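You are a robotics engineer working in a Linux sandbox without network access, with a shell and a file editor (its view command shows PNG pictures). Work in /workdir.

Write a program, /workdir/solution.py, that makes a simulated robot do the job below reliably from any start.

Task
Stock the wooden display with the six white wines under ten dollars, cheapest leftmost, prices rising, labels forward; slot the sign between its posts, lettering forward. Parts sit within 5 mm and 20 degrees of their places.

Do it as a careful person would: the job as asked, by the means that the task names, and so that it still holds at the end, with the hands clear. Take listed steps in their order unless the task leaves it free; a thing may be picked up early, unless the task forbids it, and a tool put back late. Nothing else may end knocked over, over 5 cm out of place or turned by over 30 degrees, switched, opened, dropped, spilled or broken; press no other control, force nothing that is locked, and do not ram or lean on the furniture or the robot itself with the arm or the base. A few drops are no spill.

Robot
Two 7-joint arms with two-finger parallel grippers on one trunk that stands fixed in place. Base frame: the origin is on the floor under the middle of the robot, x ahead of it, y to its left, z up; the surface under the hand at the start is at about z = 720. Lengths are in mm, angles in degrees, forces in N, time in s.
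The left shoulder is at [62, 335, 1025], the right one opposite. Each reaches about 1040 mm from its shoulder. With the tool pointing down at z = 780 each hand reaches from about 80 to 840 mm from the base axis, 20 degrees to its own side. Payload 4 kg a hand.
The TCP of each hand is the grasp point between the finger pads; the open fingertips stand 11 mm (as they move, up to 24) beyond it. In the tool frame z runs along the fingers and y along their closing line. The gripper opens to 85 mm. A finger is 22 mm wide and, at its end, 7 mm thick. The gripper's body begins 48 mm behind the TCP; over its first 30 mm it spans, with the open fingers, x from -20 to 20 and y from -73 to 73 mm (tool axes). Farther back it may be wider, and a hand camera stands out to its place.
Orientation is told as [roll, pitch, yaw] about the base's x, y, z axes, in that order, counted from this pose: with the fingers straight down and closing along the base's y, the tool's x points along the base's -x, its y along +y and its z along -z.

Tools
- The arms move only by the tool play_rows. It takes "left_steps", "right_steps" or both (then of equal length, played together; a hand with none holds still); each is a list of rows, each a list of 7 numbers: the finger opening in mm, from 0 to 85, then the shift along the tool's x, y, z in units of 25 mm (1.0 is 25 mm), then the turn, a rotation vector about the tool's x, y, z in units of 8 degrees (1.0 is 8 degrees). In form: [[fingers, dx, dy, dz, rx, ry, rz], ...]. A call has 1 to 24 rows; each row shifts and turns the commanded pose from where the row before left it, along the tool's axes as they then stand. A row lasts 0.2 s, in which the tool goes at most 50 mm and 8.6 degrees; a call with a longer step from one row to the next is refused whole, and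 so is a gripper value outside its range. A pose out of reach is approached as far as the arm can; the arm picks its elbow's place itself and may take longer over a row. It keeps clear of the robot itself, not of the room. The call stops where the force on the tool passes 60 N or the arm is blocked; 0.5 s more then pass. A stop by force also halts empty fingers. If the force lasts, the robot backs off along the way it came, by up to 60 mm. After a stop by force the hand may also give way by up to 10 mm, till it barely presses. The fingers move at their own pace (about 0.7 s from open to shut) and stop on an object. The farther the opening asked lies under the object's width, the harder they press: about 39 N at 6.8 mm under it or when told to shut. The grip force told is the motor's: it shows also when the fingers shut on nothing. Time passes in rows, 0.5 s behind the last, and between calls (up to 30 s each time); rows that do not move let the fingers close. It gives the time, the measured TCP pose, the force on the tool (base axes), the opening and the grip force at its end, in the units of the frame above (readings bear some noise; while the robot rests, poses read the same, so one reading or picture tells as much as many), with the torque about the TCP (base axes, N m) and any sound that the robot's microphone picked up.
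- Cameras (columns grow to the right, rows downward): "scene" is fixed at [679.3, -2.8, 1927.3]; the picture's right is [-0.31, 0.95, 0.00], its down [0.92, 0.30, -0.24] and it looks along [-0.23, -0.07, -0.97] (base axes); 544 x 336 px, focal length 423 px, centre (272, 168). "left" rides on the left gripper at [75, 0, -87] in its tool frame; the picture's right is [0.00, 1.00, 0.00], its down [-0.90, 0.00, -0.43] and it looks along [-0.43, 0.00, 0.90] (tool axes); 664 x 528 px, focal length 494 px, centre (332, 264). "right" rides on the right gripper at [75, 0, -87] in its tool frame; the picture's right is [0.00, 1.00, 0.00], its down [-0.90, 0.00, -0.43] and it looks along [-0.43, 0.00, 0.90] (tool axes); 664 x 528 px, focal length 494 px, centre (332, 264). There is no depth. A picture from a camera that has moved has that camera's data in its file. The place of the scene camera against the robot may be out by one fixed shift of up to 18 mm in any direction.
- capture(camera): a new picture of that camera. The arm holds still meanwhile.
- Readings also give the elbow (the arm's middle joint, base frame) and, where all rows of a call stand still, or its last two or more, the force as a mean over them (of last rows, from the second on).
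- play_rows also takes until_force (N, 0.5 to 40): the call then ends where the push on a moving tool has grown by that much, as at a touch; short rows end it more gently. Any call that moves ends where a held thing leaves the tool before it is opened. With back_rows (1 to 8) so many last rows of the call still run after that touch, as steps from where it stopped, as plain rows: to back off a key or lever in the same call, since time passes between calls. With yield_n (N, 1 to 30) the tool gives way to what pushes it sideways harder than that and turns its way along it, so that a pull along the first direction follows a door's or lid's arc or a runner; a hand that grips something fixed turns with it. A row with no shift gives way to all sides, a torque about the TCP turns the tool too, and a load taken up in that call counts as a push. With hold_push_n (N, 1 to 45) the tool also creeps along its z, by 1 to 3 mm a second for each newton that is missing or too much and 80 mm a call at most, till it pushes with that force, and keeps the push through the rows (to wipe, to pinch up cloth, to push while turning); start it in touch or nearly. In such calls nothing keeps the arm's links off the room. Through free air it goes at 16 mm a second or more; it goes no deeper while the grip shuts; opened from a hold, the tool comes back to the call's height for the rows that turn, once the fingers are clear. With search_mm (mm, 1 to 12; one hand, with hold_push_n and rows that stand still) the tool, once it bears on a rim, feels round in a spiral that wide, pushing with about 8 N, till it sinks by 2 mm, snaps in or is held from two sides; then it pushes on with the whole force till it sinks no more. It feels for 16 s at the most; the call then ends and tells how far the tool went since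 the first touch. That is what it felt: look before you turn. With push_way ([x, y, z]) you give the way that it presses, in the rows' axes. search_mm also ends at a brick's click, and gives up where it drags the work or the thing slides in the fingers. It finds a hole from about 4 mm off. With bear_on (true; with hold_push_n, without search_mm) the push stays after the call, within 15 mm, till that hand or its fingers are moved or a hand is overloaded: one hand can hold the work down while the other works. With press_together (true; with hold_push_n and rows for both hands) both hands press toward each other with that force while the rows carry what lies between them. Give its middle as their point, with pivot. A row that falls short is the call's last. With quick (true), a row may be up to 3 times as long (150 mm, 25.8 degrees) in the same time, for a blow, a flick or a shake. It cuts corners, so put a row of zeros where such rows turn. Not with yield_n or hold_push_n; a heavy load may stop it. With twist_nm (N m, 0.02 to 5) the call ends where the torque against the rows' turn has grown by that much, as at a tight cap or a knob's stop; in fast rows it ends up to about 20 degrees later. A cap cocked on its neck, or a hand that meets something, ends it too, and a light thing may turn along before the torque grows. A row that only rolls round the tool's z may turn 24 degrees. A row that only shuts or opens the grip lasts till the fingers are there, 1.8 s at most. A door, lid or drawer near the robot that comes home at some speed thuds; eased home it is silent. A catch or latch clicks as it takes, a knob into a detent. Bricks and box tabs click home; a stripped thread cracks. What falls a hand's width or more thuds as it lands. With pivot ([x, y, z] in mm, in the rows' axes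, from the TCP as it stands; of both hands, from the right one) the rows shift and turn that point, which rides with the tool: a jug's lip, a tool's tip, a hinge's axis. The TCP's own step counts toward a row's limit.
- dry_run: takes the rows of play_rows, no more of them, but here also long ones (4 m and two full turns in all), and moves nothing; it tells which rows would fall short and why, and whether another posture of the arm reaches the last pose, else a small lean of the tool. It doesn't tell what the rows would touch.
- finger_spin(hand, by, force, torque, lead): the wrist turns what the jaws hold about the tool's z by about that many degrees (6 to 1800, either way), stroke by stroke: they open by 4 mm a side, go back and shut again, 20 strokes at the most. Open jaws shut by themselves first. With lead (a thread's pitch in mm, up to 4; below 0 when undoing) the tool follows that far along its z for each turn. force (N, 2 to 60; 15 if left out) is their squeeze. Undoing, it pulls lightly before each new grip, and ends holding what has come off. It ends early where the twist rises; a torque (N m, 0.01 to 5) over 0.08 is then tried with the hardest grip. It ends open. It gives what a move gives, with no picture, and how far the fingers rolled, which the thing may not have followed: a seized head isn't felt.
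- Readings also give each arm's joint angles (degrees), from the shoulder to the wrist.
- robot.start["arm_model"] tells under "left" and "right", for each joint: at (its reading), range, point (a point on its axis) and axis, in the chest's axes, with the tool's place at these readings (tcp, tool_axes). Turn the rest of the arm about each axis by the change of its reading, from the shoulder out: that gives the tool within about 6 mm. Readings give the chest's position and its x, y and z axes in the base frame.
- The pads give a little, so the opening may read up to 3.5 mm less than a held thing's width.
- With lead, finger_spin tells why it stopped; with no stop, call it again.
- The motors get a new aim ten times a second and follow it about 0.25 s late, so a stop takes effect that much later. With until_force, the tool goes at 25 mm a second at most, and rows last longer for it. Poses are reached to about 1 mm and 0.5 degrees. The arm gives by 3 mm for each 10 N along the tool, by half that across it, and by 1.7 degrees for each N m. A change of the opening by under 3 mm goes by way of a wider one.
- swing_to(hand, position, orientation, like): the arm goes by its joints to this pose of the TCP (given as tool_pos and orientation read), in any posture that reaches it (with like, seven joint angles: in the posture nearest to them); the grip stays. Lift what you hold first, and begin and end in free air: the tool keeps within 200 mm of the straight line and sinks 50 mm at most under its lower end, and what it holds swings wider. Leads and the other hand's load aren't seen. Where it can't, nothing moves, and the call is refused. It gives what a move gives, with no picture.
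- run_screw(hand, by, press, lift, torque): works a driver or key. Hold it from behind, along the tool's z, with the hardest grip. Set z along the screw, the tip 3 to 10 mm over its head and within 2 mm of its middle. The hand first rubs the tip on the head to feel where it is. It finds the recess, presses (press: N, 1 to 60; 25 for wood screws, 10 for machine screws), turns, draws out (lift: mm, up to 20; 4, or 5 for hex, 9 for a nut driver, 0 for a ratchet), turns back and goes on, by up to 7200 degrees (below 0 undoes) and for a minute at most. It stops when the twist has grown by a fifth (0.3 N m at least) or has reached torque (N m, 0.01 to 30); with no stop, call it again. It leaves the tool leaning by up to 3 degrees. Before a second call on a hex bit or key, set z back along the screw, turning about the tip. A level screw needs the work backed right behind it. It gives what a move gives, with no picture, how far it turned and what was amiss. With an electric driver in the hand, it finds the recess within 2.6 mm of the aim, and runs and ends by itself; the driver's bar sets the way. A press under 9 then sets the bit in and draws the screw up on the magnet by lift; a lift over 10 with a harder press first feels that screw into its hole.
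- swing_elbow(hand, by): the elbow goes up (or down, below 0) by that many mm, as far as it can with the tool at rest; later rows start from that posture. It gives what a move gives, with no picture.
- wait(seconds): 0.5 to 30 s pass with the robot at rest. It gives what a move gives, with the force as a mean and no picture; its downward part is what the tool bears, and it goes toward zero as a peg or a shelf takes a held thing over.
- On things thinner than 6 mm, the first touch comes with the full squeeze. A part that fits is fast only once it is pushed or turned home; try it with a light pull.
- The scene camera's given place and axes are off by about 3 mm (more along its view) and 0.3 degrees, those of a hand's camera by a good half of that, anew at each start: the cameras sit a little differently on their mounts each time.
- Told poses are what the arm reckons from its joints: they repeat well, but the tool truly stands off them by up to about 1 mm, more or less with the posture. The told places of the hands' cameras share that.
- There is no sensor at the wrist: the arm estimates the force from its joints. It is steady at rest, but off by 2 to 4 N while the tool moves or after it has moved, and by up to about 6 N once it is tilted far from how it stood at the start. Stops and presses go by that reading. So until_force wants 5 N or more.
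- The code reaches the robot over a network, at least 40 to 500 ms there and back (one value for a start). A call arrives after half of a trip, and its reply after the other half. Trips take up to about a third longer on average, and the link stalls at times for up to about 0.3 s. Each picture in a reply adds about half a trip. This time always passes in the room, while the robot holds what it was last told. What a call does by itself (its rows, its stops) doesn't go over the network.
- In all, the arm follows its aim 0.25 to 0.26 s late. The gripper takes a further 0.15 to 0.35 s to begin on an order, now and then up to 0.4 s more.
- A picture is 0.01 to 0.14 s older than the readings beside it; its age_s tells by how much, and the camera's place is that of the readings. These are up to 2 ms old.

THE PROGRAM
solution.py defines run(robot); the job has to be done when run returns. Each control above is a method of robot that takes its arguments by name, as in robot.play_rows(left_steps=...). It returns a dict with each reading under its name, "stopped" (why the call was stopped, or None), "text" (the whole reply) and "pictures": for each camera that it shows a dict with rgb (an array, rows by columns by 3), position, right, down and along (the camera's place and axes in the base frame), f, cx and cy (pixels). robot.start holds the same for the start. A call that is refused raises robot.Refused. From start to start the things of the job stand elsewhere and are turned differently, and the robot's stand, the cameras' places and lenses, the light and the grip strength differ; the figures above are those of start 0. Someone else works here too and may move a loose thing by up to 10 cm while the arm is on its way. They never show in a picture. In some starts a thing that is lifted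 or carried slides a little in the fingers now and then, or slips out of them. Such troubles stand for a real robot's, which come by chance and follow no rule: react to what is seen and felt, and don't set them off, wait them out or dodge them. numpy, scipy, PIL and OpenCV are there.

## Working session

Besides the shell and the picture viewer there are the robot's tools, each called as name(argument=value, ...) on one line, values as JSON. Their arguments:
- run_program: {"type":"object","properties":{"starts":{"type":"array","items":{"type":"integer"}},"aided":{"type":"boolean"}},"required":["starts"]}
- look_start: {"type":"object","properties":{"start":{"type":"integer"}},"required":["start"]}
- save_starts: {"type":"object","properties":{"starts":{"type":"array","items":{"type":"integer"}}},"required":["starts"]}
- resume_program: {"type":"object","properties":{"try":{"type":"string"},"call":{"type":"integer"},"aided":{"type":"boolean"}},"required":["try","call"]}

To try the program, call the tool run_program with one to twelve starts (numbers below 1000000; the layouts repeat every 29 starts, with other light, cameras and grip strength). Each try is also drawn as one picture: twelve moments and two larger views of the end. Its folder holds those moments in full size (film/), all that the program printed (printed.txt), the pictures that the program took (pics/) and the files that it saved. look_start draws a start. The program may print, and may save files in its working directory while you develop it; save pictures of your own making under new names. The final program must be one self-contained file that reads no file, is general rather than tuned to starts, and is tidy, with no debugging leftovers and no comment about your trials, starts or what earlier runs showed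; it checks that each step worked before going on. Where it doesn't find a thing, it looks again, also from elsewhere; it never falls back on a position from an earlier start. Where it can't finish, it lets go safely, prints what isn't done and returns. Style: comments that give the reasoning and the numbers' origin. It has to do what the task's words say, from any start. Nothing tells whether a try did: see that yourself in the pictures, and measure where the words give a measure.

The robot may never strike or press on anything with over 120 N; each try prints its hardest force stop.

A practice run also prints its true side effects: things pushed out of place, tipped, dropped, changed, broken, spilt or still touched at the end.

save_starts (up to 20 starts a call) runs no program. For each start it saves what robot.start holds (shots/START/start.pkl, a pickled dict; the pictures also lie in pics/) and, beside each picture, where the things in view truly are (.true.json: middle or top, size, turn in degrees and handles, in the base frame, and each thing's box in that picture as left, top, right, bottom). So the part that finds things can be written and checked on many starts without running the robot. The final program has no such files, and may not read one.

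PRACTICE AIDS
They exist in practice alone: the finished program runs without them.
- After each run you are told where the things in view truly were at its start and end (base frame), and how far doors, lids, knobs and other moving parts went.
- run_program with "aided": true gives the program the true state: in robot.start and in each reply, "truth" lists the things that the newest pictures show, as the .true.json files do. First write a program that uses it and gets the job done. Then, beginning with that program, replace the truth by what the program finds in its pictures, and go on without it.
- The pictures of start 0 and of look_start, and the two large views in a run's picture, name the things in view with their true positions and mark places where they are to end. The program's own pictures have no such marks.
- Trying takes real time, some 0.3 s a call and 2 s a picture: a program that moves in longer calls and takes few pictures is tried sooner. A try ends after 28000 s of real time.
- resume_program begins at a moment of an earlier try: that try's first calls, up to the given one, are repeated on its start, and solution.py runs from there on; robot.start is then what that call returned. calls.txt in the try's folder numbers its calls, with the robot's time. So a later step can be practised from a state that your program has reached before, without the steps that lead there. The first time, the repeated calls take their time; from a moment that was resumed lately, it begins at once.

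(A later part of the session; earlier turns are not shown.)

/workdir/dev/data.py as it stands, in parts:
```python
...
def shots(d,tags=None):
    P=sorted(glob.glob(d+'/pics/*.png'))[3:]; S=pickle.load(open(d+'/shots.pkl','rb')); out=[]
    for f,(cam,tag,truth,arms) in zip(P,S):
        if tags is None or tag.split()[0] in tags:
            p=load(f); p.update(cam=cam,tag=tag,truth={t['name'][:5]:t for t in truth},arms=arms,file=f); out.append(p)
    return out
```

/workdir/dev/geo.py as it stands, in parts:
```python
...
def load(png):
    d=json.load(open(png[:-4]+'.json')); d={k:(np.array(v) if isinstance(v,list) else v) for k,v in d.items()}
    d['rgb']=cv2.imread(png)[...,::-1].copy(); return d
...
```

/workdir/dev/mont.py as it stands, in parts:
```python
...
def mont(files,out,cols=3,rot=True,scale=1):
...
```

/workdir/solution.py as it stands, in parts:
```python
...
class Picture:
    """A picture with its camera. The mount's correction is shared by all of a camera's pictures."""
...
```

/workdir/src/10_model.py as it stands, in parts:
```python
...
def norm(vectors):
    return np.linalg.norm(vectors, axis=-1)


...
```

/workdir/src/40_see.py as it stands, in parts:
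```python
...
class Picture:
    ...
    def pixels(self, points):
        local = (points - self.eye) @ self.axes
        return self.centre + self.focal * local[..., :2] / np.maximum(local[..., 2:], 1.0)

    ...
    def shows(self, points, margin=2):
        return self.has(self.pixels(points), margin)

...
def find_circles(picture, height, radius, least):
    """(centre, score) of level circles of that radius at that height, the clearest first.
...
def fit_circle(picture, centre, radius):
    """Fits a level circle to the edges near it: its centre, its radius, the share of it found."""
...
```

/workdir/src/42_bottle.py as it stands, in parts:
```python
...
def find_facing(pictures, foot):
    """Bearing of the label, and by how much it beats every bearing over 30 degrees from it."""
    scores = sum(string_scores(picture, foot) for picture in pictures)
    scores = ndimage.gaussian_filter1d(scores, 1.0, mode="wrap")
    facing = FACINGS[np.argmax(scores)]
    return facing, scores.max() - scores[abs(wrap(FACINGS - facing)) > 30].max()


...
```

```bash
cd /workdir && cat src/70_carry.py dev/wrap.py
```

```text
# ---------------------------------------------------------------------------------------------
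# Handling a bottle
# ---------------------------------------------------------------------------------------------

class BottleHandler:
    """Carries out one Move. The bottle may slide down in the fingers, so its sink is tracked."""

    LEG = 10                            # waypoints, about 100 mm, between two looks at the hold

    def __init__(self, eyes, bottle, move):
        self.eyes, self.world, self.bottle, self.move = eyes, eyes.world, bottle, move
        self.arm = move.arm
        self.sink, self.reached = 0.0, 0
        self.foot_in_tool = self.empty_force = None

    @property
    def foot(self):
        return self.arm.pose[:3] + tool_axes(self.arm.pose) @ self.foot_in_tool - self.sink * UP

    @property
    def gripped(self):
        return abs(self.arm.reading("finger_gap") - NECK_WIDTH) < 7

    @property
    def hanging(self):
        return self.empty_force[2] - self.arm.reading("ft_force")[2] > BOTTLE_WEIGHT / 2

    def come_over(self):
        """Brings the open hand to the bottle. False if the move has to be planned anew."""
        self.arm.other.park()
        self.eyes.check_unmoved()
        if not self.arm.go(backed_off(self.move.grip, APPROACH), NECK_OPENING):
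            self.bottle.failed_grips.append((self.arm, self.move.grip))
            return False
        shift, turn = self.eyes.look_closely(self.arm, self.bottle)
        self.eyes.check_unmoved()
        return shift < 4 and turn < 8

    def take(self):
        arm = self.arm
        grip = np.r_[self.bottle.foot + GRIP_HEIGHT * UP, self.move.grip[3:]]
        if arm.follow([grip], CARRY_PACE, until_force=TOUCH):
            self.bottle.failed_grips.append((arm, grip))
            raise Trouble("the hand touched something on its way to %s" % self.bottle)
        arm.set_fingers(0)
        if not self.gripped:
            raise Trouble("the fingers missed %s" % self.bottle)
        self.foot_in_tool = (self.bottle.foot - arm.pose[:3]) @ tool_axes(arm.pose)
        self.foot_in_tool[1] = 0        # the fingers have centred it
        self.empty_force = arm.reading("ft_force")

    def look_at_sink(self):
        pose = self.arm.pose
        top = pose[:3] + (BOTTLE_HEIGHT - GRIP_HEIGHT) * UP
        self.sink = max(find_sink(self.eyes.picture(self.arm.side, 40), top, pose[3]) + 1, 0)

    def hold_at(self, height):
        """Makes sure that the bottle hangs in the hand, with its foot at that height.

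        One that has slipped down onto the table is safe there, and is left for a fresh grip.
        One that has landed on the display may stand on an edge, so it is lifted again.
        """
        if not self.hanging:
            self.arm.rest()
        if not self.gripped or (not self.hanging and self.world.off_display(self.foot) > BODY_RADIUS):
            raise Trouble("%s slipped in the fingers" % self.bottle)
        self.look_at_sink()
        if height - self.foot[2] > 4 or not self.hanging:
            self.arm.follow([shifted(self.arm.pose, max(height - self.foot[2], 8) * UP)], LIFT_PACE)
        if not self.hanging:
            raise Trouble("%s doesn't come up" % self.bottle)

    def carry_to(self, last):
        """Along the planned way, forth or back, to that waypoint. A touch stops the arm, and so
        does the loss of the weight, before the hand can drag a slipped bottle over."""
        way, false_stops = self.move.carry, 0
        while True:
            self.hold_at(way[self.reached, 2] - GRIP_HEIGHT)
            if self.reached == last:
                return
            leg = np.arange(self.reached, last + np.sign(last - self.reached), np.sign(last - self.reached))
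            leg = leg[:self.LEG + 1]
            before = self.arm.reading("ft_force")
            stopped = self.arm.follow(shifted(way[leg[1:]], self.sink * UP), CARRY_PACE, until_force=TOUCH)
            misses = norm(way[leg, :2] - self.arm.pose[:2]) + abs(wrap(way[leg, 3] - self.arm.pose[3]))
            self.reached = leg[np.argmin(misses)] if stopped else leg[-1]
            if stopped and self.hanging:
                self.arm.rest()
                false_stops += 1
                if false_stops > 8 or norm((self.arm.reading("ft_force") - before)[:2]) > TOUCH:
                    raise Trouble("%s met something on its way" % self.bottle)

    def hops(self):
        """Places to try, the likeliest first: a pocket takes the bottle from up to 3 mm off, and
        a bottle that has slid may also have swung, which the pads allow only along the heading."""
        rows, columns = np.mgrid[-6:7, -6:7].reshape(2, -1)
        along, across = 4.0 * columns + 2.0 * (rows % 2), 3.5 * rows
        order = np.argsort(np.hypot(along / (2 + 0.6 * self.sink), across / 2), kind="stable")
        order = np.r_[order[:7], order[:25]]
        heading = self.arm.pose[3]
        return along[order, None] * level(heading) + across[order, None] * level(heading + 90)

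    def lower(self, depth):
        self.arm.follow([shifted(self.arm.pose, -depth * UP)], FINE_PACE, until_force=TOUCH)

    def stand_at(self, goal):
        """Lowers the bottle till it touches. Over a pocket, a touch 22 mm too soon is its rim."""
        for hop in self.hops():
            self.arm.follow([shifted(self.arm.pose, (goal + hop - self.foot) * [1, 1, 0])], FINE_PACE)
            self.lower(self.foot[2] - goal[2] + 18)
            if self.foot[2] > goal[2] + 13:
                self.look_at_sink()
            if self.foot[2] < goal[2] + 13 and self.gripped:
                return
            self.arm.follow([shifted(self.arm.pose, 8 * UP)], LIFT_PACE)
            self.hold_at(RIM_Z + 8)
        raise Trouble("%s doesn't go into its place" % self.bottle)

    def deliver(self):
        """Lifts, carries and stands the bottle; if that fails, stands it where it came from."""
        start = self.bottle.foot
        try:
            lift = self.move.carry[0, 2] - self.arm.pose[2]
            self.arm.follow([shifted(self.arm.pose, lift * UP)], LIFT_PACE)
            self.carry_to(len(self.move.carry) - 1)
            self.stand_at(self.move.goal)
            self.bottle.foot, self.bottle.facing = self.move.goal, self.move.facing
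        except Trouble:
            try:
                if self.gripped and self.hanging:
                    self.carry_to(0)
                    self.stand_at(start)
            finally:
                if self.gripped and self.hanging:
                    self.lower(80)
                self.bottle.foot = np.r_[self.foot[:2], start[2]]
            raise

    def run(self):
        if not self.come_over():
            return
        try:
            self.take()
            self.deliver()
        finally:
            self.arm.let_go(NECK_OPENING)
            self.eyes.note_own_move(self.bottle)
        self.bottle.tag_tried = False
        self.eyes.look_closely(self.arm, self.bottle)


# ---------------------------------------------------------------------------------------------
# Handling the sign
# ---------------------------------------------------------------------------------------------

class SignHandler:
    """One hand slots the sign, the other hand's camera watches.

    A touch at the sign's end turns it between the pads before the arm feels anything, so every
    step is judged by a picture.
    """

    def __init__(self, eyes, grip):
        self.eyes, self.world, self.grip = eyes, eyes.world, grip
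        self.arm, self.watcher = grip.arm, grip.arm.other
        self.views = slot_views(self.watcher, grip.way_up()[-1:] + grip.way_in())

    @property
    def gripped(self):
        return abs(self.arm.reading("finger_gap") - SIGN_THICKNESS) < 3.5

    def next_view(self):
        """Takes the watching camera to the best of the views that are left."""
        while self.views:
            pose = self.views[0][2]
            self.views = [view for view in self.views if norm(view[2][:3] - pose[:3]) > 40]
            if self.watcher.go(pose):
                return
        raise Trouble("no view of the sign's lettering is left")

    def watch(self, middle, axes):
        """The sign's middle and axes, near the expected ones; from up to three places."""
        for attempt in range(3):
            if attempt:
                self.next_view()
            found = find_lettering(self.eyes.picture(self.watcher.side, OPEN), middle, axes)
            if found is not None:
                return found
        raise Trouble("the sign's lettering is not to be seen from the front")

    def corner_heights(self):
        """Of the corner on the arm's side and of the other one. It also corrects the grip."""
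        if not self.gripped:
            raise Trouble("the sign slipped out of the fingers")
        middle, axes = self.watch(*self.grip.sign_at(self.arm.pose))
        self.grip.seen(self.arm.pose, middle, axes)
        return middle[2] + np.array([1, -1]) * self.arm.outward * SIGN_LENGTH / 2 * axes[2, 1]

    def step(self, *place):
        self.arm.follow([self.grip.pose_for(*place)], FINE_PACE, until_force=TOUCH)
        return self.corner_heights()

    def try_slots(self, back, press):
        """Corner first, since a level sign has only 1 mm of play. With the near corner in its
        slot and pressed to that slot's end, the far corner is sure to be over its own slot."""
        inside = POST_TOP_Z - ENTRY_DEPTH
        entered = POST_TOP_Z - ENTRY_DEPTH / 2
        self.arm.follow([self.grip.pose_for(back, ENTRY_OUT, HOVER_Z, ENTRY_PITCH)], FINE_PACE)
        self.corner_heights()
        if self.step(back, ENTRY_OUT, inside, ENTRY_PITCH)[0] > entered:
            return False
        self.step(back, SLOT_END + press, inside, ENTRY_PITCH)
        if self.step(back, SLOT_END + press, inside, 0).max() > entered:
            return False
        self.step(POST_BACK, SIGN_LENGTH / 2, POST_TOP_Z - 35, 0)
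        for _ in range(3):              # the slots' sides may rub enough to stop the arm early
            if self.step(POST_BACK, SIGN_LENGTH / 2, SLOT_FLOOR_Z - 3, 0).max() < SLOT_FLOOR_Z + 5:
                return True
        return False

    def draw_out(self):
        lowest = self.corner_heights().min()
        self.arm.follow([shifted(self.arm.pose, max(HOVER_Z - lowest, 0) * UP)], FINE_PACE)
        self.corner_heights()

    def put_back(self, stand):
        self.arm.follow([shifted(self.arm.pose, max(POST_TOP_Z + 25 + SIGN_GRIP - self.arm.pose[2], 0) * UP)], FINE_PACE)
        self.watcher.park()
        over_stand = self.grip.pose_with(stand.at(0, 0, 40), stand.axes)
        self.arm.follow(self.grip.way_up()[::-1] + [over_stand], CARRY_PACE)
        self.arm.follow([shifted(over_stand, -42 * UP)], FINE_PACE, until_force=TOUCH)

    def slot(self):
        if self.arm.follow(self.grip.way_up(), CARRY_PACE):
            raise Trouble("the sign didn't get to the posts")
        self.next_view()
        self.corner_heights()
        # The slots leave 2.5 mm on each side of the board, so these offsets cover 7 mm either way.
        for attempt, offset in enumerate((0, 2.5, -2.5, 0, 5, -5)):
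            if self.try_slots(POST_BACK + offset, 1.5 + attempt / 2):
                return
            self.draw_out()
        raise Trouble("the sign doesn't go into its slots")

    def run(self):
        """False if the hand finds no way to this grip."""
        arm, world, stand = self.arm, self.world, self.world.sign
        self.watcher.park()
        if not self.views or not arm.go(backed_off(self.grip.pose, APPROACH), SIGN_OPENING):
            return False
        self.eyes.check_unmoved()
        try:
            if arm.follow([self.grip.pose], CARRY_PACE, until_force=TOUCH):
                raise Trouble("the hand touched something on its way to the sign")
            arm.set_fingers(0)
            if not self.gripped:
                raise Trouble("the fingers missed the sign")
            try:
                self.slot()
            except Trouble:
                if self.gripped:
                    self.put_back(stand)
                raise
        finally:
            arm.let_go(SIGN_OPENING)
        world.sign = Frame(world.display.at(POST_BACK, 0, SLOT_FLOOR_Z), world.display.yaw)
        middle, axes = self.watch(world.sign.origin, world.sign.axes)
        if norm(middle - world.sign.origin) > 5 or abs(axes[2, 1]) > 0.03:
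            raise Trouble("the sign doesn't sit home in its slots")
        return True


# ------------------------------------------------------------------ development logging only
_run = run
def run(robot):
    import pickle, time, traceback, os
    np.set_printoptions(suppress=True, precision=1, linewidth=200)
    LOG = open('log.txt', 'w'); shots = []; S = {'T': {}, 'now': {}, 'n': 0, 't': 0, 'arms': None}
    def log(*a): print('[%d %.0f]' % (S['n'], S['t']), *a, file=LOG, flush=True)
    class Proxy:
        Refused = robot.Refused; start = robot.start
        def __getattr__(self, name):
            def call(**k):
                r = getattr(robot, name)(**k); S['n'] += 1; S['t'] = r.get('time_s', S['t'])
                if name == 'capture':
                    S['now'] = {t['name'][:5]: t for t in r.get('truth') or []}; S['T'].update(S['now'])
                    shots.append((k['camera'], S.get('tag', ''), r.get('truth') or [], {a.side: (a.pose, a.opening) for a in S['arms']}))
                elif r.get('stopped') and S.get('tag') != 'stand_at': log('   stop', S.get('tag'), r['stopped'][:110])
                return r
            return call
    def axis(t): return np.array([*t['centre'][:2], t['foot_top_z'][0]]) - 6 * level(t['yaw'] - 90.)
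    def vs(b, foot=None):
        foot = b.foot if foot is None else foot
        T = {n: t for n, t in S['T'].items() if n != 'chalk'}
        if not T: return ''
        n = min(T, key=lambda n: norm(axis(T[n]) - foot))
        return '%s%s err %s f%.0f tilt %s' % (n, '' if n in S['now'] else '?', foot - axis(T[n]), wrap(b.facing - T[n]['yaw'] + 90), T[n]['tilt'])
    def hook(cls, name, after=None, before=None):
        f = getattr(cls, name)
        def g(self, *a, **k):
            old = S.get('tag'); S['tag'] = name
            if before: before(self, *a)
            try: r = f(self, *a, **k)
            except Trouble as e:
                log('   raised in', name, e); raise
            finally: S['tag'] = old
            if after: after(self, r, *a)
            return r
        setattr(cls, name, g)
    def surveyed(e, r):
        w = e.world; log('SURVEY display', w.display.origin[:2], '%.2f' % w.display.yaw, 'sign', w.sign.origin[:2], '%.2f' % w.sign.yaw, len(w.bottles))
        for b in w.bottles: log('    ', b, 'facing %.0f' % b.facing, b.white, vs(b))
        S['mounts'] = e.mounts
    hook(Eyes, 'survey', surveyed)
    hook(Eyes, 'check_unmoved')
    hook(Eyes, 'read_tag', lambda e, r, b, v: log('TAG', b, '%.2f' % v[0][0], vs(b)[:5]))
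    hook(Eyes, 'look_closely', lambda e, r, a, b: log('   close', np.array(r), vs(b)))
    hook(BottleHandler, 'run', None, lambda h: log('MOVE', h.bottle, h.arm.side, h.move.grip.round(), '->', h.move.carry[-1].round(), 'cost %.0f' % h.move.cost, len(h.move.carry)))
    hook(BottleHandler, 'take', lambda h, r: log('   took', h.arm.reading('finger_gap'), h.empty_force))
    hook(BottleHandler, 'look_at_sink', lambda h, r: log('   sink', h.sink, 'at', h.reached, h.foot.round(), h.arm.reading('finger_gap'), h.arm.reading('ft_force') - h.empty_force, vs(h.bottle, h.foot)))
    hook(BottleHandler, 'stand_at', lambda h, r, g: log('   stood', h.foot - g))
    hook(SignHandler, 'run', None, lambda h: log('SIGN', h.arm.side, h.grip.pose, h.grip.lean, len(h.views)))
    def signed(h, r):
        m, ax = h.grip.sign_at(h.arm.pose); d = h.world.display; c = m + np.outer([1, -1], ax[:, 1]) * 170 * h.arm.outward; t = S['now'].get('chalk', {})
        log('   corners', np.array(d.local(c)).T.ravel(), r, h.arm.reading('ft_force'), 'grip', h.grip.middle, m + 47.5 * ax[:, 2] - t.get('centre', 0), t.get('foot_top_z'))
    hook(SignHandler, 'corner_heights', signed)
    hook(SignHandler, 'try_slots', lambda h, r, *a: log('   tried', a, r))
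    hook(SignHandler, 'watch', lambda h, r, m, a: log('   watch', r[0] - m))
    init = Job.__init__
    def job_init(self, robot): init(self, robot); S['arms'] = self.arms
    Job.__init__ = job_init
    t0 = time.process_time()
    try: _run(Proxy())
    finally:
        log('cpu %.0f' % (time.process_time() - t0)); pickle.dump(shots, open('shots.pkl', 'wb')); pickle.dump(S.get('mounts'), open('mounts.pkl', 'wb'))
```

```bash
cd /workdir/runs/022_start2 && ls && ls pics | head -80 | tr '\n' ' ' && head -50 log.txt && sed -n 70,86p calls.txt | cut -c1-260; cat printed.txt; cat ../../dev/mont.py ../../dev/data.py
```

```text
calls.txt
film
film.png
log.txt
mounts.pkl
pics
printed.txt
shots.pkl
solution.py
000_left.json 000_left.png 000_right.json 000_right.png 000_scene.json 000_scene.png 007_scene.json 007_scene.png 009_right.json 009_right.png 012_right.json 012_right.png 015_right.json 015_right.png 018_right.json 018_right.png 020_right.json 020_right.png 025_right.json 025_right.png 028_right.json 028_right.png 030_right.json 030_right.png 035_left.json 035_left.png 038_left.json 038_left.png 041_left.json 041_left.png 044_left.json 044_left.png 047_left.json 047_left.png 049_left.json 049_left.png 054_left.json 054_left.png 058_left.json 058_left.png 060_scene.json 060_scene.png 065_left.json 065_left.png 066_scene.json 066_scene.png 069_left.json 069_left.png 070_scene.json 070_scene.png 075_left.json 075_left.png 076_scene.json 076_scene.png 078_left.json 078_left.png 079_scene.json 079_scene.png 082_left.json 082_left.png 083_scene.json 083_scene.png 085_left.json 085_left.png 089_scene.json 089_scene.png 092_right.json 092_right.png 093_scene.json 093_scene.png 104_scene.json 104_scene.png 106_right.json 106_right.png 108_right.json 108_right.png 112_right.json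 112_right.png 114_right.json 114_right.png [47 85] SURVEY display [523.6 -35. ] -0.02 sign [313.8 -35.1] -0.01 9
[47 85]      the bottle at (382, -157) facing 70 True riesl err [-1.9 -0.8  0. ] f1 tilt 0
[47 85]      the bottle at (497, 293) facing 48 True sauvi err [-1.2 -0.6  0. ] f-2 tilt 0
[47 85]      the bottle at (293, -285) facing 158 True riesl err [ -90.5 -128.     0. ] f89 tilt 0
[47 85]      the bottle at (520, -555) facing -34 True cheni err [-1.   0.3  0. ] f-1 tilt 0
[47 85]      the bottle at (486, -387) facing -178 True viogn err [-1.3  0.8  0. ] f-1 tilt 0
[47 85]      the bottle at (377, 222) facing 104 True chard err [-1.7 -0.4  0. ] f-2 tilt 0
[47 85]      the bottle at (484, 455) facing -150 True semil? err [-1.5 -0.4  0. ] f0 tilt 0
[47 85]      the bottle at (294, 345) facing -166 False merlo? err [-1.2  0.6  0. ] f0 tilt 0
[47 85]      the bottle at (334, 467) facing 40 True pinot err [-1.1 -0.7  0. ] f-2 tilt 0
[52 114] TAG the bottle for $10.99 at (293, -285) 1.62 musca
[56 119] TAG the bottle for $6.99 at (382, -157) 1.85 riesl
[61 128] TAG the bottle for $5.99 at (334, 467) 1.30 pinot
[64 132] TAG the bottle for $8.99 at (497, 293) 1.74 sauvi
[68 137] TAG the bottle for $12.49 at (484, 455) 1.56 semil
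[71 141] TAG the bottle for $8.49 at (377, 222) 1.75 chard
[77 153] TAG the bottle for $7.49 at (520, -555) 1.73 cheni
[81 162]    stop read_tag stopped in row 4 (right hand): the force on the tool passed its limit at 60 N (the readings are from after the
[81 162]    raised in read_tag the right arm didn't get through: stopped in row 4 (right hand): the force on the tool passed its limit at 60 N (the readings are from after the stop); the commanded pose is now the measured one
[130 235] SURVEY display [523.6 -35. ] -0.02 sign [313.7 -35.1] -0.00 10
[130 235]      the bottle for $6.99 at (382, -157) facing 70 True riesl err [-2.  -0.6  0. ] f1 tilt 0
[130 235]      the bottle for $8.99 at (497, 293) facing 48 True sauvi err [-1.3 -0.6  0. ] f-2 tilt 0
[130 235]      the bottle at (486, -387) facing -178 True viogn err [-1.1  0.9  0. ] f-1 tilt 0
[130 235]      the bottle for $7.49 at (520, -556) facing -34 True cheni err [-0.9  0.1  0. ] f-1 tilt 0
[130 235]      the bottle for $10.99 at (293, -285) facing 156 True musca? err [-1.2  0.5  0. ] f0 tilt 0
[130 235]      the bottle for $8.49 at (377, 222) facing 104 True chard err [-1.8 -0.4  0. ] f-2 tilt 0
[130 235]      the bottle at (293, 345) facing -166 False merlo? err [-1.3  0.5  0. ] f0 tilt 0
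[130 235]      the bottle for $12.49 at (484, 455) facing -150 True semil? err [-1.6 -0.3  0. ] f0 tilt 0
[130 235]      the bottle at (293, -545) facing 138 False gamay? err [-1.3 -0.2  0. ] f-2 tilt 0
[130 235]      the bottle for $5.99 at (334, 467) facing 42 True pinot err [-1.3 -0.7  0. ] f0 tilt 0
[130 235] MOVE the bottle at (486, -387) right [ 486. -387.  983.    0.    0.    0.] -> [ 486. -387. 1041.  -30.    0.    0.] cost 15 6
[133 248]    close [1.8 0. ] viogn err [-2.9  1.1  0. ] f-1 tilt 0
[136 256]    took 29.6 [ 1.1 -0.1  0.7]
[138 258]    sink 2.0 at 0 [ 484. -388.  775.] 29.6 [  0.    1.6 -12.7] viogn err [-3.3  0.2 -2.3] f-1 tilt 0
[140 261]    sink 2.5 at 5 [ 488. -387.  778.] 29.6 [ -0.1   0.1 -12.8] viogn err [-1.5  1.3 -2.5] f29 tilt 0
[142 266]    stood [-0.6 -0.1 -2.5]
[145 270]    close [0.7 2. ] viogn err [-1.5  2.6  0. ] f1 tilt 0
[148 278] TAG the bottle for $9.79 at (486, -386) 1.68 viogn
[148 278] MOVE the bottle for $9.79 at (486, -386) right [ 486. -386.  983.  -35.    0.    0.] -> [ 524. -260. 1041.   -9.    0.    0.] cost 375 10
[151 288]    close [0.3 2. ] viogn err [-1.6  2.8  0. ] f-1 tilt 0
[154 295]    took 29.6 [-0.7 -1.9  0.8]
[156 297]    sink 2.0 at 0 [ 486. -385.  776.] 29.6 [  0.    2.5 -13.4] viogn err [-1.8  2.6 -2.4] f-1 tilt 0
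[158 305]    sink 3.0 at 9 [ 524. -259.  778.] 29.6 [  0.9   0.3 -13.9] viogn err [-3.4  1.5 -3. ] f-27 tilt 0
[160 310]    stood [ 0.1 -0.3 -2.6]
[163 314]    close [0.9 4. ] viogn err [-2.5  1.4  0. ] f-3 tilt 0
[163 314] MOVE the bottle for $6.99 at (382, -157) left [ 382. -157.  983. -105.   30.    0.] -> [ 524.  100. 1041.    5.   30.    0.] cost 701 23
[169 329]    close [1.6 0. ] riesl err [-0.9  0.5  0. ] f1 tilt 0
[172 336]    took 29.2 [4.  2.  1.2]
[174 338]    sink 0.5 at 0 [ 384. -155.  777.] 29.2 [ -3.1   0.  -14.3] riesl err [ 1.9  1.2 -0.4] f1 tilt 0
[176 346]    sink 0 at 10 [419.  -3. 778.] 29.2 [ -1.4  -1.1 -15.7] riesl err [ 0.6 -0.4  0.7] f-49 tilt 0
70 140.8 s play_rows
71 141.1 s capture
72 145.5 s play_rows
73 147.6 s play_rows
74 147.9 s capture
75 150.4 s play_rows
76 152.6 s play_rows
77 153.0 s capture
78 153.8 s capture
79 157.7 s play_rows
80 160.3 s play_rows
81 161.9 s play_rows
82 163.8 s play_rows
83 165.3 s play_rows
84 166.8 s swing_elbow
85 167.9 s play_rows
86 173.1 s swing_to
Trouble: the right arm didn't get through: stopped in row 4 (right hand): the force on the tool passed its limit at 60 N (the readings are from after the stop); the commanded pose is now the measured one.
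Done: from the left $5.99, $6.99, $7.49, $8.49, $8.99, $9.79
import cv2,numpy as np,sys
def mont(files,out,cols=3,rot=True,scale=1):
    ims=[cv2.imread(f) if isinstance(f,str) else f for f in files]
    if rot: ims=[cv2.rotate(i,cv2.ROTATE_180) if i.shape[0]==528 else i for i in ims]
    H=max(i.shape[0] for i in ims); W=max(i.shape[1] for i in ims)
    ims=[cv2.copyMakeBorder(i,0,H-i.shape[0],0,W-i.shape[1],cv2.BORDER_CONSTANT) for i in ims]
    while len(ims)%cols: ims.append(np.zeros_like(ims[0]))
    m=np.vstack([np.hstack(ims[r:r+cols]) for r in range(0,len(ims),cols)])
    if scale!=1: m=cv2.resize(m,None,fx=scale,fy=scale,interpolation=cv2.INTER_AREA if scale<1 else cv2.INTER_CUBIC)
    cv2.imwrite(out,m)
if __name__=='__main__': mont(sys.argv[3:],sys.argv[1],int(sys.argv[2]))
import pickle,glob,sys,json,numpy as np,cv2
sys.path.insert(0,'/workdir/dev')
from geo import load
def runs(pat='01[1245]'): return [d for d in sorted(glob.glob(f'/workdir/runs/{pat}_start*')) if glob.glob(d+'/shots.pkl')]
def shots(d,tags=None):
    P=sorted(glob.glob(d+'/pics/*.png'))[3:]; S=pickle.load(open(d+'/shots.pkl','rb')); out=[]
    for f,(cam,tag,truth,arms) in zip(P,S):
        if tags is None or tag.split()[0] in tags:
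            p=load(f); p.update(cam=cam,tag=tag,truth={t['name'][:5]:t for t in truth},arms=arms,file=f); out.append(p)
    return out
```

```bash
cd /workdir && cat > dev/load.py <<'EOF'
import pickle,glob,sys,json,numpy as np,cv2,importlib.util
sys.path.insert(0,'/workdir/dev'); sys.path.insert(0,'/workdir')
np.set_printoptions(suppress=True,precision=2,linewidth=200)
import solution as S
from geo import load
def pics(d):
    P=sorted(glob.glob(d+'/pics/*.png'))[3:]; sh=pickle.load(open(d+'/shots.pkl','rb')); out=[]
    for f,(cam,tag,truth,arms) in zip(P,sh):
        out.append(dict(cam=cam,tag=tag,truth={t['name'][:5]:t for t in truth},arms=arms,file=f))
    return out
def pic(s,mounts=None,opening=85):
    j=json.load(open(s['file'][:-3]+'json')); d=load(s['file'])
    return S.Picture(d,(mounts or {}).get(s['cam'],np.zeros(6)),np.inf if s['cam']=='scene' else opening)
EOF
cat dev/geo.py; python - <<'EOF'
import sys; sys.path.insert(0,'/workdir/dev')
from load import *
sh=pics('/workdir/runs/022_start2')
for s in sh[:36]: print(s['file'][-14:],s['tag'],{k:v[0].round().tolist() for k,v in s['arms'].items()})
EOF
```

```text
import cv2,numpy as np,json,glob,pickle
def load(png):
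    d=json.load(open(png[:-4]+'.json')); d={k:(np.array(v) if isinstance(v,list) else v) for k,v in d.items()}
    d['rgb']=cv2.imread(png)[...,::-1].copy(); return d
def proj(p,X):
    D=np.asarray(X,float)-p['position']; z=D@p['along']
    return np.stack([p['cx']+p['f']*(D@p['right'])/z,p['cy']+p['f']*(D@p['down'])/z],-1)
def ray(p,u,v):
    return p['along']+(u-p['cx'])/p['f']*p['right']+(v-p['cy'])/p['f']*p['down']
def plane(p,o,a,b,na,nb,s,off=0.5):
    A,B=np.meshgrid(np.arange(na)*s,np.arange(nb)*s)
    X=np.array(o,float)+A[...,None]*np.array(a,float)+B[...,None]*np.array(b,float)
    uv=(proj(p,X)-off).astype(np.float32)
    return cv2.remap(p['rgb'],uv[...,0],uv[...,1],cv2.INTER_CUBIC)
def grid(im,a0,b0,da,db,s,every=10):
    im=np.ascontiguousarray(im)
    for i in range(0,im.shape[1]):
        v=a0+da*i*s
        if abs(v/every-round(v/every))<s/every/2-1e-9: cv2.line(im,(i,0),(i,8),(0,255,255)); cv2.putText(im,f'{v:.0f}',(i-10,20),0,.35,(0,255,255))
    for i in range(0,im.shape[0]):
        v=b0+db*i*s
        if abs(v/every-round(v/every))<s/every/2-1e-9: cv2.line(im,(0,i),(8,i),(0,255,255)); cv2.putText(im,f'{v:.0f}',(10,i+3),0,.35,(0,255,255))
    return im
def save(f,im): cv2.imwrite(f,np.ascontiguousarray(im[...,::-1]))
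/007_scene.png survey {'left': [450.0, 400.0, 1250.0, -0.0, 25.0, 0.0], 'right': [450.0, -400.0, 1250.0, -0.0, 25.0, 0.0]}
/009_right.png survey {'left': [450.0, 400.0, 1250.0, -0.0, 25.0, 0.0], 'right': [451.0, -138.0, 1277.0, 20.0, 31.0, -0.0]}
/012_right.png survey {'left': [450.0, 400.0, 1250.0, -0.0, 25.0, 0.0], 'right': [313.0, -104.0, 1375.0, 45.0, 35.0, -0.0]}
/015_right.png survey {'left': [450.0, 400.0, 1250.0, -0.0, 25.0, 0.0], 'right': [516.0, -200.0, 1256.0, 75.0, 34.0, -0.0]}
/018_right.png survey {'left': [450.0, 400.0, 1250.0, -0.0, 25.0, 0.0], 'right': [600.0, -278.0, 1376.0, -5.0, 45.0, 0.0]}
/020_right.png survey {'left': [450.0, 400.0, 1250.0, -0.0, 25.0, 0.0], 'right': [560.0, -395.0, 1374.0, -10.0, 36.0, 0.0]}
/025_right.png survey {'left': [450.0, 400.0, 1250.0, -0.0, 25.0, 0.0], 'right': [359.0, -484.0, 1376.0, -15.0, 36.0, -0.0]}
/028_right.png survey {'left': [450.0, 400.0, 1250.0, -0.0, 25.0, 0.0], 'right': [351.0, -474.0, 1299.0, 15.0, 26.0, 0.0]}
/030_right.png survey {'left': [450.0, 400.0, 1250.0, -0.0, 25.0, 0.0], 'right': [360.0, -306.0, 1368.0, -0.0, 31.0, -0.0]}
s/035_left.png survey {'left': [452.0, 101.0, 1277.0, -20.0, 31.0, 0.0], 'right': [450.0, -428.0, 1250.0, 0.0, 25.0, -0.0]}
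s/038_left.png survey {'left': [312.0, 30.0, 1375.0, -45.0, 36.0, -0.0], 'right': [450.0, -428.0, 1250.0, 0.0, 25.0, -0.0]}
s/041_left.png survey {'left': [517.0, 128.0, 1256.0, -75.0, 34.0, 0.0], 'right': [450.0, -428.0, 1250.0, 0.0, 25.0, -0.0]}
s/044_left.png survey {'left': [600.0, 203.0, 1376.0, 5.0, 46.0, 0.0], 'right': [450.0, -428.0, 1250.0, 0.0, 25.0, -0.0]}
s/047_left.png survey {'left': [559.0, 321.0, 1377.0, 10.0, 36.0, -0.0], 'right': [450.0, -428.0, 1250.0, 0.0, 25.0, -0.0]}
s/049_left.png survey {'left': [360.0, 411.0, 1374.0, 15.0, 36.0, 0.0], 'right': [450.0, -428.0, 1250.0, 0.0, 25.0, -0.0]}
s/054_left.png survey {'left': [351.0, 402.0, 1299.0, -15.0, 26.0, -0.0], 'right': [450.0, -428.0, 1250.0, 0.0, 25.0, -0.0]}
s/058_left.png survey {'left': [360.0, 233.0, 1367.0, -0.0, 30.0, 0.0], 'right': [450.0, -428.0, 1250.0, 0.0, 25.0, -0.0]}
/060_scene.png check_unmoved {'left': [450.0, 370.0, 1250.0, -0.0, 25.0, -0.0], 'right': [450.0, -428.0, 1250.0, 0.0, 25.0, -0.0]}
s/065_left.png read_tag {'left': [176.0, -160.0, 917.0, -96.0, 43.0, -0.0], 'right': [450.0, -428.0, 1250.0, 0.0, 25.0, -0.0]}
/066_scene.png check_unmoved {'left': [176.0, -160.0, 917.0, -96.0, 43.0, -0.0], 'right': [450.0, -428.0, 1250.0, 0.0, 25.0, -0.0]}
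s/069_left.png read_tag {'left': [453.0, -4.0, 939.0, -77.0, 41.0, -0.0], 'right': [450.0, -428.0, 1250.0, 0.0, 25.0, -0.0]}
/070_scene.png check_unmoved {'left': [453.0, -4.0, 939.0, -77.0, 41.0, -0.0], 'right': [450.0, -428.0, 1250.0, 0.0, 25.0, -0.0]}
s/075_left.png read_tag {'left': [444.0, 426.0, 1004.0, 49.0, -4.0, -0.0], 'right': [450.0, -428.0, 1250.0, 0.0, 25.0, -0.0]}
/076_scene.png check_unmoved {'left': [444.0, 426.0, 1004.0, 49.0, -4.0, -0.0], 'right': [450.0, -428.0, 1250.0, 0.0, 25.0, -0.0]}
s/078_left.png read_tag {'left': [618.0, 329.0, 984.0, 88.0, -6.0, 0.0], 'right': [450.0, -428.0, 1250.0, 0.0, 25.0, -0.0]}
/079_scene.png check_unmoved {'left': [618.0, 329.0, 984.0, 88.0, -6.0, 0.0], 'right': [450.0, -428.0, 1250.0, 0.0, 25.0, -0.0]}
s/082_left.png read_tag {'left': [386.0, 340.0, 1014.0, 140.0, -6.0, -0.0], 'right': [450.0, -428.0, 1250.0, 0.0, 25.0, -0.0]}
/083_scene.png check_unmoved {'left': [386.0, 340.0, 1014.0, 140.0, -6.0, -0.0], 'right': [450.0, -428.0, 1250.0, 0.0, 25.0, -0.0]}
s/085_left.png read_tag {'left': [402.0, 348.0, 978.0, 141.0, -7.0, 0.0], 'right': [450.0, -428.0, 1250.0, 0.0, 25.0, -0.0]}
/089_scene.png check_unmoved {'left': [450.0, 372.0, 1250.0, -0.0, 25.0, 0.0], 'right': [450.0, -428.0, 1250.0, 0.0, 25.0, -0.0]}
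/092_right.png read_tag {'left': [450.0, 372.0, 1250.0, -0.0, 25.0, 0.0], 'right': [652.0, -595.0, 983.0, -86.0, -4.0, -0.0]}
/093_scene.png check_unmoved {'left': [450.0, 372.0, 1250.0, -0.0, 25.0, 0.0], 'right': [652.0, -595.0, 983.0, -86.0, -4.0, -0.0]}
/104_scene.png survey {'left': [450.0, 372.0, 1250.0, -0.0, 25.0, 0.0], 'right': [450.0, -428.0, 1250.0, -0.0, 25.0, -0.0]}
/106_right.png survey {'left': [450.0, 372.0, 1250.0, -0.0, 25.0, 0.0], 'right': [430.0, -156.0, 1292.0, 20.0, 30.0, 0.0]}
/108_right.png survey {'left': [450.0, 372.0, 1250.0, -0.0, 25.0, 0.0], 'right': [299.0, -84.0, 1354.0, 45.0, 36.0, -0.0]}
/112_right.png survey {'left': [450.0, 372.0, 1250.0, -0.0, 25.0, 0.0], 'right': [507.0, -216.0, 1254.0, 75.0, 34.0, 0.0]}
```

```bash
cd /workdir && python - <<'EOF'
import sys; sys.path.insert(0,'/workdir/dev')
from load import *
from mont import mont
d='/workdir/runs/022_start2'
sh=pics(d); M=pickle.load(open(d+'/mounts.pkl','rb')); print(M)
top=np.array([294.3,-545,1016.]); foot=top-296*S.UP
ims=[]
for s in sh[1:9]:
    p=pic(s,M)
    c=S.find_circles(p,S.CAP_Z,S.DISC_RADIUS,0.2)
    near=[(x,sc) for x,sc in c if S.norm(x-top)<15]
    print(s['file'][-14:],p.shows(top,12),p.pixels(top),[(x,round(float(sc),2),S.fit_circle(p,x,9.25)) for x,sc in near], S.find_facing([p],foot))
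    im=cv2.imread(s['file']); cv2.circle(im,tuple(int(v) for v in p.pixels(top)),25,(0,0,255),1); ims.append(im)
mont(ims[3:],'tmp/a.png',3)
EOF
```

```text
{'left': array([ 2.02,  1.98, -0.68,  0.04, -0.1 ,  0.14]), 'right': array([-0.79,  0.82, -0.68,  0.42,  0.06,  0.09]), 'scene': array([0., 0., 0., 0., 0., 0.])}
/009_right.png False [803.39 748.09] [] (np.float64(-180.0), np.float32(0.0))
/012_right.png False [691.87 762.98] [] (np.float64(-180.0), np.float32(0.0))
/015_right.png False [ 123.   1026.27] [] (np.float64(-180.0), np.float32(0.0))
/018_right.png False [740.18 844.38] [] (np.float64(-180.0), np.float32(0.0))
/020_right.png False [561.12 645.14] [] (np.float64(-180.0), np.float32(0.0))
/025_right.png True [411.98 414.95] [(array([ 293.63, -546.99, 1016.  ]), 0.71, (array([ 293.43, -546.75, 1016.  ]), np.float64(10.138582961498033), np.float64(0.6166666666666667)))] (np.float64(140.0), np.float32(0.41819644))
/028_right.png True [401.51 397.03] [(array([ 292.68, -546.22, 1016.  ]), 0.8, (array([ 292.99, -544.48, 1016.  ]), np.float64(9.651528835404369), np.float64(0.8833333333333333)))] (np.float64(142.0), np.float32(0.44688532))
/030_right.png False [590.   403.41] [] (np.float64(-180.0), np.float32(0.0))
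```

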